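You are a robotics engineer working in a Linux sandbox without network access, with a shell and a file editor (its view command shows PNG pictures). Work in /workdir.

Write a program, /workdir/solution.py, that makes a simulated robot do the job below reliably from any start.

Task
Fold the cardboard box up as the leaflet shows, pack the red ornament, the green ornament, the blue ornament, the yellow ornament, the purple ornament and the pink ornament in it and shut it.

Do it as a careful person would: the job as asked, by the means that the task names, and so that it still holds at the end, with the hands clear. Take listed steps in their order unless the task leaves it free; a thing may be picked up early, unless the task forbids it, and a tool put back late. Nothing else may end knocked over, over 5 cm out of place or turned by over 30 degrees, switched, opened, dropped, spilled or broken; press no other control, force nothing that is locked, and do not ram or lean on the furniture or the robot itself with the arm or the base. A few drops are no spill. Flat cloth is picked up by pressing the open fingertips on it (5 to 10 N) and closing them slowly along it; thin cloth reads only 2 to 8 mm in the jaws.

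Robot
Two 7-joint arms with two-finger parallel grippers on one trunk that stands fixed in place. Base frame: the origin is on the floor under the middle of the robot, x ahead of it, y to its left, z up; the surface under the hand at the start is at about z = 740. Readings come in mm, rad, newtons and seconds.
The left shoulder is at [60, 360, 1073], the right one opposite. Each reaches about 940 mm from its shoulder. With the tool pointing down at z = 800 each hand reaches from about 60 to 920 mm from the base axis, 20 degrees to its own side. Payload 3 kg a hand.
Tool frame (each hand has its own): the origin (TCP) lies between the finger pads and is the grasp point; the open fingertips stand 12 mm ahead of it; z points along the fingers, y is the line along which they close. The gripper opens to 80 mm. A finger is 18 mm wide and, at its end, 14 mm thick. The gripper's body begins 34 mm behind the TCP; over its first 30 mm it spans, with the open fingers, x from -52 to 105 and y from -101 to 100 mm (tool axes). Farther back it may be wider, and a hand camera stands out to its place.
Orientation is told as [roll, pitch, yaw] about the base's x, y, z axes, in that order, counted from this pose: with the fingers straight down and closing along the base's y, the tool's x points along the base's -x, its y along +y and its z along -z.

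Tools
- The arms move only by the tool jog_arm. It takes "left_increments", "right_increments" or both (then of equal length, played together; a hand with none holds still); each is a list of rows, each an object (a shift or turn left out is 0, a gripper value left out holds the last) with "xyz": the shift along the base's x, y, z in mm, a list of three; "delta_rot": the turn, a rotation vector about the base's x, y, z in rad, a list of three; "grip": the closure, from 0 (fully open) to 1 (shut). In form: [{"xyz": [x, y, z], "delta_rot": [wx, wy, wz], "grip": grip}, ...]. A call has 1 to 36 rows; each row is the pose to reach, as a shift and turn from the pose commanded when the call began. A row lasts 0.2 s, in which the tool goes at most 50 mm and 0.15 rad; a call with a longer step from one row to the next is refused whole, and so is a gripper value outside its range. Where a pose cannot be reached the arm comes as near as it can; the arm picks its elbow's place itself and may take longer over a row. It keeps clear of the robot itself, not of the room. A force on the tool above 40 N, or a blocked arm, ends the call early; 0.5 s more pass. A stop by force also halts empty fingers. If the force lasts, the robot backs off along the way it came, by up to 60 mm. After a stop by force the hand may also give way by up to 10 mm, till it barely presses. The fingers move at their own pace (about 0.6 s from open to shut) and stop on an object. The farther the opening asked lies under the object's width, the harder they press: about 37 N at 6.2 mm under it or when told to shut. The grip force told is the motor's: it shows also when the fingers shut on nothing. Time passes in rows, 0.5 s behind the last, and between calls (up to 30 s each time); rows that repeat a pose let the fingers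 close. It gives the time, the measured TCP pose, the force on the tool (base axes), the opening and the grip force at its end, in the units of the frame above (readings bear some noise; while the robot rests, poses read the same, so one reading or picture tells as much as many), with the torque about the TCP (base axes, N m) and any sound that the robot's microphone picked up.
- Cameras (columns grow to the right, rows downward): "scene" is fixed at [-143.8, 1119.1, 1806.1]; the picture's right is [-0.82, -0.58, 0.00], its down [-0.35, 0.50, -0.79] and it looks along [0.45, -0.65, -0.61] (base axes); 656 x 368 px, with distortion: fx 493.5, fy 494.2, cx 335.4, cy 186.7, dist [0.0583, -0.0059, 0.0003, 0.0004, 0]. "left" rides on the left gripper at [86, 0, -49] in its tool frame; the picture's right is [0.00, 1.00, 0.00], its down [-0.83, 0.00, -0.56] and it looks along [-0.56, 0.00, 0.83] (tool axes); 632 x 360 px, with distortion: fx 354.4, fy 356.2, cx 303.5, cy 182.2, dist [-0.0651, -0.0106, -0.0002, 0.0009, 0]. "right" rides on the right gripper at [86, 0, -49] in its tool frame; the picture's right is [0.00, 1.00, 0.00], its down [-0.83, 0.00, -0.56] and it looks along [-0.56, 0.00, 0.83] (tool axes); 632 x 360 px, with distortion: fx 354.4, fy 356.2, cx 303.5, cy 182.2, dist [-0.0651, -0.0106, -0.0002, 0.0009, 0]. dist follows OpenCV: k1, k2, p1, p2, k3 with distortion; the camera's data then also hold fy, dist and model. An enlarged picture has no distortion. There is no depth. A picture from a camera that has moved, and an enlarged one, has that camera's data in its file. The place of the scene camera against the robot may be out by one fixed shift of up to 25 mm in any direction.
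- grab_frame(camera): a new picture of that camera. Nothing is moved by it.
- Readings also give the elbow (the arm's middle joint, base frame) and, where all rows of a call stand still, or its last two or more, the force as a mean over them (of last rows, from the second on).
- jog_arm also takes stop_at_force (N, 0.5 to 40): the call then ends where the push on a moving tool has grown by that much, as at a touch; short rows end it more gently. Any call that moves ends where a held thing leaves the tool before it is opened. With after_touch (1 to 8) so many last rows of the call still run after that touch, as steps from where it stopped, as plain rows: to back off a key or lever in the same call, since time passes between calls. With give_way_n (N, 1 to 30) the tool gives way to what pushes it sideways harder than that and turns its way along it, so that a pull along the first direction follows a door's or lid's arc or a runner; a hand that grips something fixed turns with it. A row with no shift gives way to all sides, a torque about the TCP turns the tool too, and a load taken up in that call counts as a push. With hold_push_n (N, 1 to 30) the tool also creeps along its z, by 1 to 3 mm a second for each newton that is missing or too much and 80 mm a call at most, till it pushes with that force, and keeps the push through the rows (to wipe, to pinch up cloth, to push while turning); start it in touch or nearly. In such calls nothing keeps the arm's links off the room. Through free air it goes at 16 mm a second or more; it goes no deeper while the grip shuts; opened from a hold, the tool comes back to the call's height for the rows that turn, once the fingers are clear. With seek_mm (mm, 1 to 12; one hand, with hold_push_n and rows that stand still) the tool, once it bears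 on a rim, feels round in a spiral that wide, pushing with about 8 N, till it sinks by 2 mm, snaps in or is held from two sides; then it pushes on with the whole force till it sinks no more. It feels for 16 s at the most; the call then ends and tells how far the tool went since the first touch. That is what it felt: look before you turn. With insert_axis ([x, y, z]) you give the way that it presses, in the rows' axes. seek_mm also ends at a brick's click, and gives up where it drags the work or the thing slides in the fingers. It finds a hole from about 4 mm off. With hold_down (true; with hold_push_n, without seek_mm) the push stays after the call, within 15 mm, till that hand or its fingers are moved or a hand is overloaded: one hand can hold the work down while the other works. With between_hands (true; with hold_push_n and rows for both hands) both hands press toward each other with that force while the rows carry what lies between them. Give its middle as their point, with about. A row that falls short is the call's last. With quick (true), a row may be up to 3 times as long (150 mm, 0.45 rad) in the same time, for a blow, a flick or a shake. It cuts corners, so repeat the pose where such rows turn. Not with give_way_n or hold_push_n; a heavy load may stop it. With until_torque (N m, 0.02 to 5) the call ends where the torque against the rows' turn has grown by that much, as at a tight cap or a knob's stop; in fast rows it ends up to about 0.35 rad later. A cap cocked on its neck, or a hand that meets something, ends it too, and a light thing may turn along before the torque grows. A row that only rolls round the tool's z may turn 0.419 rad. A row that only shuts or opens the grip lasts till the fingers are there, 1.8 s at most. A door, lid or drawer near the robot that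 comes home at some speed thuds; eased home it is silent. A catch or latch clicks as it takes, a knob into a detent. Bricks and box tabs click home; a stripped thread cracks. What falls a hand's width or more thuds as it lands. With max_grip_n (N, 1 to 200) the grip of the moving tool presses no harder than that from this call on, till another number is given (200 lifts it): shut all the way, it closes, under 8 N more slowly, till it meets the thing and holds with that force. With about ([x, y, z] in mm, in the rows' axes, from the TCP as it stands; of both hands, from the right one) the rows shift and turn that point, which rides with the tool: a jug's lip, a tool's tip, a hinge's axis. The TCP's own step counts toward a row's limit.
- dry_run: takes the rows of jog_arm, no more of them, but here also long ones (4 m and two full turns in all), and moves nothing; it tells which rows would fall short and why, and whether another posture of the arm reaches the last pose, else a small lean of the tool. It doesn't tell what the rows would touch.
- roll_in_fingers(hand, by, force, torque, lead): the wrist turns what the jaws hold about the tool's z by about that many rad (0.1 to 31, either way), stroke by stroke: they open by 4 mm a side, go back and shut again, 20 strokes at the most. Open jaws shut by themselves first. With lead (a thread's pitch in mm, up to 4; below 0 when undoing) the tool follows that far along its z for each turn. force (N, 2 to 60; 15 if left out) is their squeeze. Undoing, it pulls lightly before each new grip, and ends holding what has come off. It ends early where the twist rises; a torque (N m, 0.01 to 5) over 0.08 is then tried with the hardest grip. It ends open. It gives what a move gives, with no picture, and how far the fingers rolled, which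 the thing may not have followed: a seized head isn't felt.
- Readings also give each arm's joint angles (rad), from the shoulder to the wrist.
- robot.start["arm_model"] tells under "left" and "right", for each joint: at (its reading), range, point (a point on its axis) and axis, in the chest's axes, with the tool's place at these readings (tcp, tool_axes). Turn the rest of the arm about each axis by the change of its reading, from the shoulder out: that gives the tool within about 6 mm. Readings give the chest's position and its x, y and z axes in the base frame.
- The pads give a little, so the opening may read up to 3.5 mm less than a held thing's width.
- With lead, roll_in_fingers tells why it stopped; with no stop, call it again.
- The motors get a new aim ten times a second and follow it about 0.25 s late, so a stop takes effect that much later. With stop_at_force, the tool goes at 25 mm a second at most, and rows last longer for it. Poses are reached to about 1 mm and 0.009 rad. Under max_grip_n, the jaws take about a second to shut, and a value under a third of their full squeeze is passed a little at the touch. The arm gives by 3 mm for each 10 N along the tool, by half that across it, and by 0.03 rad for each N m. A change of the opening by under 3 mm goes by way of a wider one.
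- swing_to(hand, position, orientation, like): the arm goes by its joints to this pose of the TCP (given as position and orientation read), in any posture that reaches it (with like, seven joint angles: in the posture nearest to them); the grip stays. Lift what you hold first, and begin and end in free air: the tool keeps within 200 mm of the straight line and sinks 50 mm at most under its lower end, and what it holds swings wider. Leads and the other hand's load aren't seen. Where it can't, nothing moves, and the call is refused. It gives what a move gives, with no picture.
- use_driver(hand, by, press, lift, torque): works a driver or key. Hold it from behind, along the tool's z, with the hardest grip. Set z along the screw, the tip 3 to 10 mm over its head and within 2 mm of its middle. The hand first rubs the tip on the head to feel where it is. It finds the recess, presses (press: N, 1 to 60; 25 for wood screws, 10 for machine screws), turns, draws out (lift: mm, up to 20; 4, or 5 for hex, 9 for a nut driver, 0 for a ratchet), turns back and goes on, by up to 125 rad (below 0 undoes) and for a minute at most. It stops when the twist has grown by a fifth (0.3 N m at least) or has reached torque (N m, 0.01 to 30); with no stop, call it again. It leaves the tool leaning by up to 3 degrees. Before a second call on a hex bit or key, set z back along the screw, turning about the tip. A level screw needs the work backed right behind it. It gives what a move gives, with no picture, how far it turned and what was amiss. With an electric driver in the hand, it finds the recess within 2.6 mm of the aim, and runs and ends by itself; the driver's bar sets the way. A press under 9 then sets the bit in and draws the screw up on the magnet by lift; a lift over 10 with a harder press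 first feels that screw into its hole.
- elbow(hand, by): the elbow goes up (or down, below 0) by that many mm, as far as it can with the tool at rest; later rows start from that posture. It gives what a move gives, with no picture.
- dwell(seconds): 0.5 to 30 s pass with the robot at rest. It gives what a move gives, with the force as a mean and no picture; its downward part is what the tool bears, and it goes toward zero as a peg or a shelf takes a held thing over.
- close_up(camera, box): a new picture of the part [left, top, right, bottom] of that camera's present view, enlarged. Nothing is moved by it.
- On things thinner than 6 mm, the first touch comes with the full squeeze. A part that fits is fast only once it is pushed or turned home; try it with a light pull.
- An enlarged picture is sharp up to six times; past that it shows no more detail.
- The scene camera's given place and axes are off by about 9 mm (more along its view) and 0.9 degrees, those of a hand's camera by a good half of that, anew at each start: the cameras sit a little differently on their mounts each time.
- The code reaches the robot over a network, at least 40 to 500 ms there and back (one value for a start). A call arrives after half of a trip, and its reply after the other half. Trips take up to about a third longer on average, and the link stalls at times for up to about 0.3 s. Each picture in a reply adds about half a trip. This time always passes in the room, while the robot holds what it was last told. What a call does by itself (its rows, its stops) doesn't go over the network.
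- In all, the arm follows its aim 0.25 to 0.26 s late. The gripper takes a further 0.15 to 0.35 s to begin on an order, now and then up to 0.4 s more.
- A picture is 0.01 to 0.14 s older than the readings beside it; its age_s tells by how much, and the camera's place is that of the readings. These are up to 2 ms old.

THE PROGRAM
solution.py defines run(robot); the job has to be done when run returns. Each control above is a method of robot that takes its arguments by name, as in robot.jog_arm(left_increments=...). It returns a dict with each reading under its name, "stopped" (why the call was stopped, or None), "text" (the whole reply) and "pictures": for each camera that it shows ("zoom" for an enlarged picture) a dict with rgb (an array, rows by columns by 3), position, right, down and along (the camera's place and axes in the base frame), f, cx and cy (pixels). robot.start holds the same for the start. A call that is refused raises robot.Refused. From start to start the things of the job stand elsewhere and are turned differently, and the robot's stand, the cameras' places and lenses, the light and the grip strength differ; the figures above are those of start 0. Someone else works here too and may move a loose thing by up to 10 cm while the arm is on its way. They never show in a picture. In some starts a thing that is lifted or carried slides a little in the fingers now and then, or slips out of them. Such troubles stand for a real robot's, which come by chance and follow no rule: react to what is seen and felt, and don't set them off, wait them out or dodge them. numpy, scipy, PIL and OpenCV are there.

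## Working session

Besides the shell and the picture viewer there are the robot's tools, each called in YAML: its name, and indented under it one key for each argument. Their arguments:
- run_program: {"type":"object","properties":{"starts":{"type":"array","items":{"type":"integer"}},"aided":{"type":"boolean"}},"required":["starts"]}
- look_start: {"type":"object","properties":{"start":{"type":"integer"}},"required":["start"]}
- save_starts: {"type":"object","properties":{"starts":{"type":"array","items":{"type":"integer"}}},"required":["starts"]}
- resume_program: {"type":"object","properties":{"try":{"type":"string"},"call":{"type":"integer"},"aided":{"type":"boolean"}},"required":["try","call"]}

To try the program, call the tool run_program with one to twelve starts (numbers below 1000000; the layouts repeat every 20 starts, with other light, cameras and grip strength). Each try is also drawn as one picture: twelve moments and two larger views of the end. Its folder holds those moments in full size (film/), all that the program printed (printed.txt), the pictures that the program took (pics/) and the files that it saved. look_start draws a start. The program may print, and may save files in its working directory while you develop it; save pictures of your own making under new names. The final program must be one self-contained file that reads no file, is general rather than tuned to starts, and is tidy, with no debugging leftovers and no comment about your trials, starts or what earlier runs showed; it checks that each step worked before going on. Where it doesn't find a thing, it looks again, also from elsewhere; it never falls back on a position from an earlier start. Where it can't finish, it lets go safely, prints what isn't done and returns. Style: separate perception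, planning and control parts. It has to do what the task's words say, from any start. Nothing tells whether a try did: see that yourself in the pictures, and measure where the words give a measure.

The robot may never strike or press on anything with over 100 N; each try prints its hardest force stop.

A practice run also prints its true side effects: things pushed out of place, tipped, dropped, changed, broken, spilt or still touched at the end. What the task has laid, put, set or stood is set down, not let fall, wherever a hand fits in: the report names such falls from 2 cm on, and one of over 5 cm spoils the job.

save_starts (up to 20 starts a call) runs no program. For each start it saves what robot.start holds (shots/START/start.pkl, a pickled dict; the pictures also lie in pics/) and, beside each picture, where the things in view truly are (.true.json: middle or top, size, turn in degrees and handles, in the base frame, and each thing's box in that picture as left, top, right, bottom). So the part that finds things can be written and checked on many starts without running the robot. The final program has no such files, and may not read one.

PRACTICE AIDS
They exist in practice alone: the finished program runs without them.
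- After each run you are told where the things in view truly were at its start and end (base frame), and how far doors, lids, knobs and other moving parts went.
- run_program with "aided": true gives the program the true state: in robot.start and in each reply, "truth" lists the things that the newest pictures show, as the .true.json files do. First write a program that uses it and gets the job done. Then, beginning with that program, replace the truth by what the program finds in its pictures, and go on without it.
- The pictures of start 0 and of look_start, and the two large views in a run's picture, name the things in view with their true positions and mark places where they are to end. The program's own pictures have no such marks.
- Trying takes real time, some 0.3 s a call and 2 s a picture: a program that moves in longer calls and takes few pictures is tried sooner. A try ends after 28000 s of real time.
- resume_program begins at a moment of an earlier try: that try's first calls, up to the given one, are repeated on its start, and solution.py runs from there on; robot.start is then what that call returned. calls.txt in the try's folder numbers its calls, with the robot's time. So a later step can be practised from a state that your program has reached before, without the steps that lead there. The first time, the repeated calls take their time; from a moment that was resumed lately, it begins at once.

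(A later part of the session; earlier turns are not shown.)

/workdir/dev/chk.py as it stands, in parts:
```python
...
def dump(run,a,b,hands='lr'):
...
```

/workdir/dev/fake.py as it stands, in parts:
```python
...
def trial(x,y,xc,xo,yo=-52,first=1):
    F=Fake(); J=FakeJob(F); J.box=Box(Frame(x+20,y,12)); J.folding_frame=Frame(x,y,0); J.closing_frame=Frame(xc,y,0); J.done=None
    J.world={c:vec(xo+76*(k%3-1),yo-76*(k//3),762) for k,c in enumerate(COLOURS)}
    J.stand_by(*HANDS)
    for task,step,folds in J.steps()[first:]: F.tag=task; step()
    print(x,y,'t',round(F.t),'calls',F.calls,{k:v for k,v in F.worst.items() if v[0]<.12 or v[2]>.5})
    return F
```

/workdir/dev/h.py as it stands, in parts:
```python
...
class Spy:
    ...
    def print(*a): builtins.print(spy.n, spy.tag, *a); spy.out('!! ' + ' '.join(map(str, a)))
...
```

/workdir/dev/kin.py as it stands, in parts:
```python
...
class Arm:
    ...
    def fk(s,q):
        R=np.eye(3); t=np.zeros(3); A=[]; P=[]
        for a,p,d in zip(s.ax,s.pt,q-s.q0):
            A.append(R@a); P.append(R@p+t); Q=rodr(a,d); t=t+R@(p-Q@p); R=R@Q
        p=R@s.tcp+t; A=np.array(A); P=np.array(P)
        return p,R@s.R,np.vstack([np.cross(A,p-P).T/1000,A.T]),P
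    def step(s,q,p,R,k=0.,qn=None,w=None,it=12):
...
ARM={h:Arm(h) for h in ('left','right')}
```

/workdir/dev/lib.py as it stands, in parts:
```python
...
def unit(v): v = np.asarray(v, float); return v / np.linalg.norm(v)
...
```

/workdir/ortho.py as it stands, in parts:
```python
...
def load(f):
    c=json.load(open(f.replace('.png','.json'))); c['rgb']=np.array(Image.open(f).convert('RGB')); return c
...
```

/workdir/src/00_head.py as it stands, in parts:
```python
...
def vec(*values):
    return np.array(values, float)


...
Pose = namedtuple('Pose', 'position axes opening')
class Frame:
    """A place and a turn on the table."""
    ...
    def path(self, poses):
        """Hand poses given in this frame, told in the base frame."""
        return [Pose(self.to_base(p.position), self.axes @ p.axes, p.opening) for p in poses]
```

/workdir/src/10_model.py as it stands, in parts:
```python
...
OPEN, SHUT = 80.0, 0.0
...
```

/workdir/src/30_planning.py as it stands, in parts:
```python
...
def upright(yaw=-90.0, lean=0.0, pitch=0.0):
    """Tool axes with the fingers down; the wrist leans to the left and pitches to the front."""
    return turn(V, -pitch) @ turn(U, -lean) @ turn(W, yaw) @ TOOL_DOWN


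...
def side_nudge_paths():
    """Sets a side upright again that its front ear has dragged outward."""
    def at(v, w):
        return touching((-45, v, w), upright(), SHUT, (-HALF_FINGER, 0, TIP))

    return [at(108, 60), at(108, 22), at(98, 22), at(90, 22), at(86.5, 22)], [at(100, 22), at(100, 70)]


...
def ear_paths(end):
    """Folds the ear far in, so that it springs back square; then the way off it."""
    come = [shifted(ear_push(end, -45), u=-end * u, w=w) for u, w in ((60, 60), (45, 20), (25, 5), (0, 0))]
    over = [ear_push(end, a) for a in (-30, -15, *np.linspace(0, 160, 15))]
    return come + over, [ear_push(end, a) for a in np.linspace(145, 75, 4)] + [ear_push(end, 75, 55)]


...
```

```bash
cd /workdir && cat runs/069_start2/dev.txt | cut -c1-170
```

```text
swing [ 1.93 -0.88 -1.78  2.68 -1.39  0.87 -0.25]
400 210 [ 2.02 -0.9  -1.9   2.65 -1.48  0.84 -0.2 ] 5.5
390 210 [ 2.   -0.9  -1.9   2.68 -1.49  0.83 -0.18] 6.5
380 210 [ 2.   -0.89 -1.9   2.7  -1.51  0.83 -0.16] 7.5
370 210 [ 1.98 -0.88 -1.89  2.72 -1.52  0.82 -0.14] 8.6
360 210 [ 1.97 -0.87 -1.88  2.75 -1.53  0.82 -0.12] 9.6
350 210 [ 1.96 -0.86 -1.88  2.77 -1.54  0.81 -0.1 ] 10.6
340 210 [ 1.94 -0.85 -1.87  2.8  -1.55  0.8  -0.09] 11.7
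330 210 [ 2.1  -0.54 -1.96  2.83 -1.41  0.5  -0.1 ] 13.3
320 210 [ 2.57 -0.22 -2.34  2.9  -1.09  0.18 -0.27] 15.2
310 210 [ 2.77 -0.17 -2.51  2.94 -1.01  0.12 -0.3 ] 16.6
  # 12 left hand out of reach, approached as far as the arm can: row 1 (row 1: the arm would meet the robot's body; short by 9.0 mm and 0.0 rad)
!! 300 the arm was stopped: a place is out of reach
  # 13 left hand out of reach, approached as far as the arm can: row 1 (row 1: the arm would meet the robot's body; short by 36.0 mm and 0.0 rad)
!! TROUBLE the arm was stopped: a place is out of reach
```

```bash
cd /workdir && cat > /tmp/t4.py <<'E'
exec(open('/workdir/dev/chk.py').read()); exec(open('/workdir/dev/kin.py').read())
A=ARM['left']
def geo(q):
    p,R,J,P=A.fk(q); return P
def fixed(q,p,j5):
    q=q.copy(); q[4]=j5; w=np.ones(7); w[4]=0
    return A.step(q,p.position,p.axes,w=w,it=80)
over,back=ear_paths(-1); push,leave=side_nudge_paths()
for x,y in ((400,147),(400,105),(455,160)):
    F=Frame(x,y,0); start=Pose(vec(-40,125,140),upright(),SHUT); path=F.path([start]+over+back+push+leave)
    for j5 in (-1.6,-1.9,-2.2,-2.5):
        q,e=fixed(vec(.11,.27,-.03,2.51,-2.78,-.38,1.32),path[0],j5)
        q0=q; m=np.full(7,9.); E=e; j4=0; Ws=[]; Q=[]
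        for p in path:
            q,e=A.step(q,p.position,p.axes); m=np.minimum(m,np.minimum(q-A.lo,A.hi-q)); E=max(E,e); j4=max(j4,q[3]); Ws.append(geo(q)[[3,5]]); Q.append(q)
        print(x,y,np.round(q0,2),'E%.1f m %.2f j%d j4 %.2f'%(E*1000,m.min(),m.argmin()+1,j4),'E,W', np.round(Ws[6]).astype(int).tolist(),np.round(Ws[16]).astype(int).tolist(),np.round(Q[16],1))
E
timeout 300 python3 /tmp/t4.py
```

```text
400 147 [ 0.11  0.29 -0.03  2.66 -1.6  -0.38  1.02] E860.1 m 0.05 j4 j4 2.98 E,W [[247, 417, 1335], [334, 369, 955]] [[242, 383, 1343], [332, 281, 974]] [-0.4  0.4  0.6  2.8 -2.   0.3  0.6]
400 147 [ 0.11  0.35 -0.03  2.65 -1.9  -0.38  0.44] E348.5 m 0.05 j4 j4 2.99 E,W [[245, 423, 1334], [329, 372, 954]] [[244, 390, 1341], [331, 282, 974]] [-0.4  0.4  0.7  2.8 -1.9  0.3  0.5]
400 147 [ 1.06  0.36 -1.    2.68 -2.2  -0.38  0.77] E69.3 m 0.05 j4 j4 2.99 E,W [[246, 422, 1334], [330, 371, 954]] [[243, 388, 1342], [331, 281, 974]] [-0.4  0.4  0.7  2.8 -1.9  0.3  0.5]
400 147 [ 0.95  0.3  -0.83  2.6  -2.5  -0.38  1.11] E57.6 m 0.05 j4 j4 2.99 E,W [[244, 426, 1334], [327, 373, 954]] [[244, 393, 1341], [331, 282, 974]] [-0.5  0.4  0.7  2.8 -1.9  0.3  0.5]
400 105 [ 0.11  0.26 -0.03  2.63 -1.6  -0.38  1.32] E1140.8 m 0.10 j4 j4 2.94 E,W [[256, 381, 1333], [346, 319, 956]] [[244, 342, 1342], [334, 238, 975]] [-0.1  0.4  0.5  2.7 -1.8  0.2  0.6]
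400 105 [ 1.17  0.42 -1.01  2.74 -1.9  -0.38  0.57] E86.5 m 0.09 j6 j4 2.94 E,W [[255, 388, 1333], [341, 323, 955]] [[246, 350, 1341], [333, 238, 975]] [-0.2  0.4  0.6  2.7 -1.8  0.3  0.6]
400 105 [ 1.12  0.38 -0.93  2.65 -2.2  -0.38  0.9 ] E73.1 m 0.08 j6 j4 2.94 E,W [[256, 387, 1333], [342, 322, 955]] [[246, 349, 1341], [333, 238, 975]] [-0.2  0.4  0.6  2.7 -1.8  0.3  0.6]
400 105 [ 1.01  0.32 -0.77  2.57 -2.5  -0.38  1.24] E61.6 m 0.10 j4 j4 2.94 E,W [[255, 387, 1333], [341, 323, 955]] [[246, 350, 1341], [333, 238, 975]] [-0.2  0.4  0.6  2.7 -1.8  0.3  0.6]
455 160 [ 0.11  0.42 -0.03  2.46 -1.6  -0.38  1.32] E1136.4 m 0.08 j6 j4 2.93 E,W [[260, 327, 1329], [351, 394, 953]] [[208, 239, 1338], [295, 294, 958]] [ 0.9  0.4 -0.6  2.9 -0.6 -0.3 -0.6]
455 160 [ 0.86  0.46 -0.89  2.66 -1.9  -0.38  0.4 ] E95.5 m 0.09 j6 j4 2.93 E,W [[260, 332, 1330], [352, 394, 953]] [[208, 239, 1338], [294, 293, 958]] [ 0.9  0.4 -0.6  2.9 -0.6 -0.3 -0.6]
455 160 [ 0.81  0.42 -0.81  2.57 -2.2  -0.38  0.73] E82.6 m 0.02 j6 j4 2.83 E,W [[261, 355, 1330], [363, 392, 953]] [[251, 384, 1337], [370, 302, 972]] [-0.3  0.4  0.5  2.7 -1.8  0.2  0.3]
455 160 [ 0.69  0.37 -0.64  2.49 -2.5  -0.38  1.06] E71.6 m 0.06 j6 j4 2.83 E,W [[264, 367, 1328], [385, 384, 954]] [[250, 372, 1338], [372, 301, 972]] [-0.2  0.4  0.4  2.7 -1.8  0.2  0.4]
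```

```bash
cd /workdir
cat > /tmp/t5.py <<'E'
exec(open('/workdir/dev/fake.py').read())
def report(F,lim=335):
    out={}
    for tag,cmd,q in F.trace:
        p=cmd['left']; w=p.position-215*p.axes[:,2]; D=np.hypot(w[0]-60,w[1]-360)
        if D<out.get(tag,(lim,))[0]: out[tag]=(round(D),round(float(q['left'][3]),2),np.round(p.position).astype(int).tolist())
    for k,v in out.items(): print('   ',k,v)
for a in ((400,147,400,410),(455,160,455,460)): report(trial(*a))
E
timeout 400 python3 /tmp/t5.py
```

```text
400 147 t 486 calls 202 {('fold the left front ear in', 'l'): [0.07, 4, 0.1], ('put the wings in', 'l'): [0.08, 4, 0.1], ('put the wings in', 'r'): [0.07, 7, 0.1]}
    fold the left front ear in (231, 2.95, [288, 226, 762])
    fold the right back ear in (315, 2.77, [334, 205, 767])
    raise the back wall (259, 2.86, [326, 205, 767])
    fold the right wing (315, 2.77, [334, 205, 767])
    fold the left wing (315, 2.87, [334, 205, 842])
    put the wings in (264, 2.96, [353, 204, 865])
455 160 t 486 calls 202 {}
    fold the left front ear in (277, 2.83, [343, 239, 762])
    raise the back wall (298, 2.75, [381, 218, 767])
    put the wings in (313, 2.77, [408, 217, 815])
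```

```bash
cd /workdir && cat > /tmp/t6.py <<'E'
exec(open('/workdir/dev/chk.py').read())
for k,(a,b,c) in ((2,((53,55),(160,211),(313,102))),(4,((148,496-368),(216,611-368),(325,530-368)))):
    L=load('067_start%d'%k); p=L[0][4]['pictures']['scene']
    M=vec((p['f'],0,p['cx']),(0,p.get('fy',p['f']),p['cy']),(0,0,1)); R=np.stack([p['right'],p['down'],p['along']],1); o=vec(*p['position'])
    ray=lambda px: R@np.append(cv2.undistortPoints(np.array([[px]],float),M,vec(*p.get('dist',[0]*5)))[0,0],1)
    rb=ray(b); B=o+rb*(740-o[2])/rb[2]; rc=ray(c); C=o+rc*(740-o[2])/rc[2]; n=unit(C-B); ra=ray(a); A=o+ra*((B-o)@n)/(ra@n); print(B,C,A)
E
timeout 400 python3 /tmp/t6.py
```

```text
[691.46 290.82 740.  ] [ 660.1  -128.43  740.  ] [ 847.07  279.18 1000.08]
[695.52 270.62 740.  ] [ 681.66 -206.62  740.  ] [ 858.74  265.88 1001.99]
```

```bash
cd /workdir && cat > /tmp/t7.py <<'E'
exec(open('/workdir/dev/chk.py').read())
dump('067_start1',170,183,'lr'); print(); dump('067_start1',196,203,'l'); print(); dump('067_start7',152,166,'l')
E
timeout 400 python3 /tmp/t7.py; ls runs/067_start1/film; sed -n '178,186p' runs/067_start1/calls.txt | cut -c1-200
```

```text
170 jog r1  | l [ 54.5  84.6 288.5] o79.9 F[0 0 1] | r [-66.6 -57.9  37.9] o30.3 F[ 0 -1  1] rfe90 wt82 iw97 fw89 rs90 lfe90 rbe95 ls90 
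171 jog r3  | l [ 54.8  85.1 288.3] o79.9 F[-1  1  1] | r [-66.2 -58.   15. ] o30.3 F[ 0 -1  1] rfe90 iw97 fw89 wt82 rs90 lfe90 rbe95 ls90 
172 jog r2  | l [ 54.9  85.1 288.3] o79.9 F[0 0 0] | r [-66.2 -58.   15.1] o8.9 F[0 0 0] rfe90 iw98 fw90 wt82 rs90 lfe90 rbe95 ls90 
173 jog l17  | l [115.   96.8 119.8] o2.8 F[-1 -1 -1] | r [-66.2 -57.8  15.1] o8.9 F[0 0 0] rfe90 iw98 fw90 wt82 rs90 l4 
174 jog l17  | l [102.4  79.4 125. ] o2.8 F[1 2 0] | r [-65.5 -58.2  15. ] o8.9 F[-2 -1  0] rfe90 llw100 iw98 fw90 wt82 rs90 l2 
175 jog l17  | l [112.3 120.2 129.1] o19.5 F[0 1 1] | r [-66.1 -58.   15.1] o8.9 F[0 0 0] rfe90 iw98 fw90 wt82 llw51 rs90 lfe90 rbe95 
176 jog l9  | l [ 54.3  85.6 288.2] o80.0 F[ 0  1 -1] | r [-66.1 -57.9  15.1] o8.9 F[0 0 0] rfe90 iw98 fw90 wt82 rs90 lfe90 rbe95 ls90 
177 swi   | l [ 54.7  85.2 288.3] o80.0 F[ 0 -1  0] | r [-66.3 -58.   15.1] o8.9 F[0 0 1] rfe90 iw98 fw90 wt82 rs90 lfe90 rbe95 ls90 
179 jog l15  | l [137.8  53.7 160.8] o0.2 F[3 4 2] | r [-65.  -58.6  15. ] o8.9 F[-3 -2  1] rfe90 iw98 fw90 lf83 wt82 rs90 llw51 l5 
180 jog l18  | l [182.6  45.6 120.6] o0.2 F[-1  0  0] | r [-66.1 -57.9  15.2] o8.9 F[ 0 -1  0] rfe90 lf42 iw98 fw90 wt82 llw51 rs90 
181 jog l16  | l [166.6  46.2 181.8] o19.9 F[0 0 0] | r [-66.  -57.9  15.2] o8.9 F[ 0 -1  0] rfe90 iw98 fw90 wt82 rs90 lf40 lfe90 llw51 
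182 jog l5  | l [ 52.8  84.6 289. ] o80.2 F[-1  1 -1] | r [-66.  -57.7  15.2] o8.9 F[0 0 0] rfe90 iw98 fw90 wt82 rs90 lfe90 rbe95 ls90 
183 swi   | l [ 54.4  84.4 287.7] o80.2 F[0 1 0] | r [-66.1 -57.9  15.3] o8.9 F[0 0 0] rfe90 iw98 fw90 wt82 rs90 lfe90 rbe95 ls90 

196 jog r1  | l [ 51.5  85.4 287.9] o80.2 F[ 0  0 -1] rfe90 wt82 iw97 fw89 rs90 lfe90 rbe95 ls90 
197 jog r3  | l [ 51.7  85.8 287.8] o80.2 F[0 0 0] rfe90 iw97 fw89 wt82 rs90 lfe90 rbe95 ls90 
198 jog r2  | l [ 51.7  85.7 287.8] o80.2 F[-1 -1  0] rfe90 iw98 fw90 wt83 rs90 lfe90 rbe95 ls90 
199 jog l15  | l [143.9  46.  165.5] o2.4 F[ 6  3 14] rfe90 lf2 iw98 fw90 wt82 rs90 llw51 l3 
200 jog l18  | l [181.7  45.2 120.3] o2.4 F[-2  0 -1] rfe90 lf106 iw98 fw90 wt82 llw51 rs90 l2 
201 jog l16  | l [166.5  45.1 181.1] o20.0 F[0 0 0] rfe90 iw98 fw90 wt82 rs90 lf55 lfe90 llw51 
202 jog l5  | l [ 54.3  84.8 287.9] o80.0 F[0 0 0] rfe90 iw98 fw90 wt82 rs90 lfe90 rbe95 ls90 
203 swi   | l [ 53.8  84.9 287.9] o80.0 F[ 0 -1  0] rfe90 iw98 fw90 wt82 rs90 lfe90 rbe95 ls90 

152 jog r1  | l [ 55.   85.5 288.2] o79.5 F[0 0 0] rfe90 wt82 iw97 fw89 rs90 lfe90 rbe95 ls90 
153 jog r3  | l [ 55.1  85.9 288.1] o79.5 F[-1 -1  0] rfe90 iw97 fw89 wt82 rs90 lfe90 rbe95 ls90 
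154 jog r2  | l [ 55.1  85.8 288. ] o79.5 F[-1  0 -1] rfe90 iw98 fw90 wt83 rs90 lfe90 rbe94 ls90 
155 jog l17  | l [115.8  95.5 119.2] o2.8 F[0 0 0] rfe90 iw98 fw90 wt83 rs90 l4 
156 jog l17  | l [102.3  79.  125.2] o2.6 F[1 2 1] rfe90 llw100 iw98 fw90 wt83 rs90 l3 
157 jog l17  | l [113.5 120.9 129. ] o20.1 F[0 1 0] rfe90 iw98 fw90 wt83 llw51 rs90 lfe90 rbe94 
158 jog l9  | l [ 56.4  84.6 288.4] o80.1 F[ 0 -1  0] rfe90 iw98 fw90 wt83 rs90 lfe90 rbe94 ls90 
159 swi   | l [ 55.   84.1 288.2] o80.1 F[ 0  0 -1] rfe90 iw98 fw90 wt83 rs90 lfe90 rbe94 ls90 
161 jog l15  | l [139.7  44.1 159.6] o2.7 F[ 0 -1  0] rfe90 iw98 fw90 wt83 rs90 l5 llw51 
162 jog l18  | l [184.2  44.6 120.6] o2.7 F[0 0 0] rfe90 lf104 iw98 fw90 wt83 rs90 llw51 l5 
163 jog l16  | l [166.9  44.2 181.6] o19.7 F[0 0 0] rfe90 iw98 fw90 wt83 lf54 rs90 llw51 lfe90 
164 jog l5  | l [ 54.2  84.7 287.5] o79.9 F[-1  0  0] rfe90 iw98 fw90 wt83 rs90 lfe90 rbe94 ls90 
165 swi   | l [ 54.3  83.9 288.1] o79.9 F[1 0 0] rfe90 iw98 fw90 wt83 rs90 lfe90 rbe94 ls90 
178 306.6 s grab_frame
179 310.9 s jog_arm
180 315.2 s jog_arm
181 319.5 s jog_arm
182 321.1 s jog_arm
183 322.2 s swing_to
184 322.4 s grab_frame
185 324.5 s jog_arm
186 325.6 s jog_armls: cannot access 'runs/067_start1/film': No such file or directory
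```

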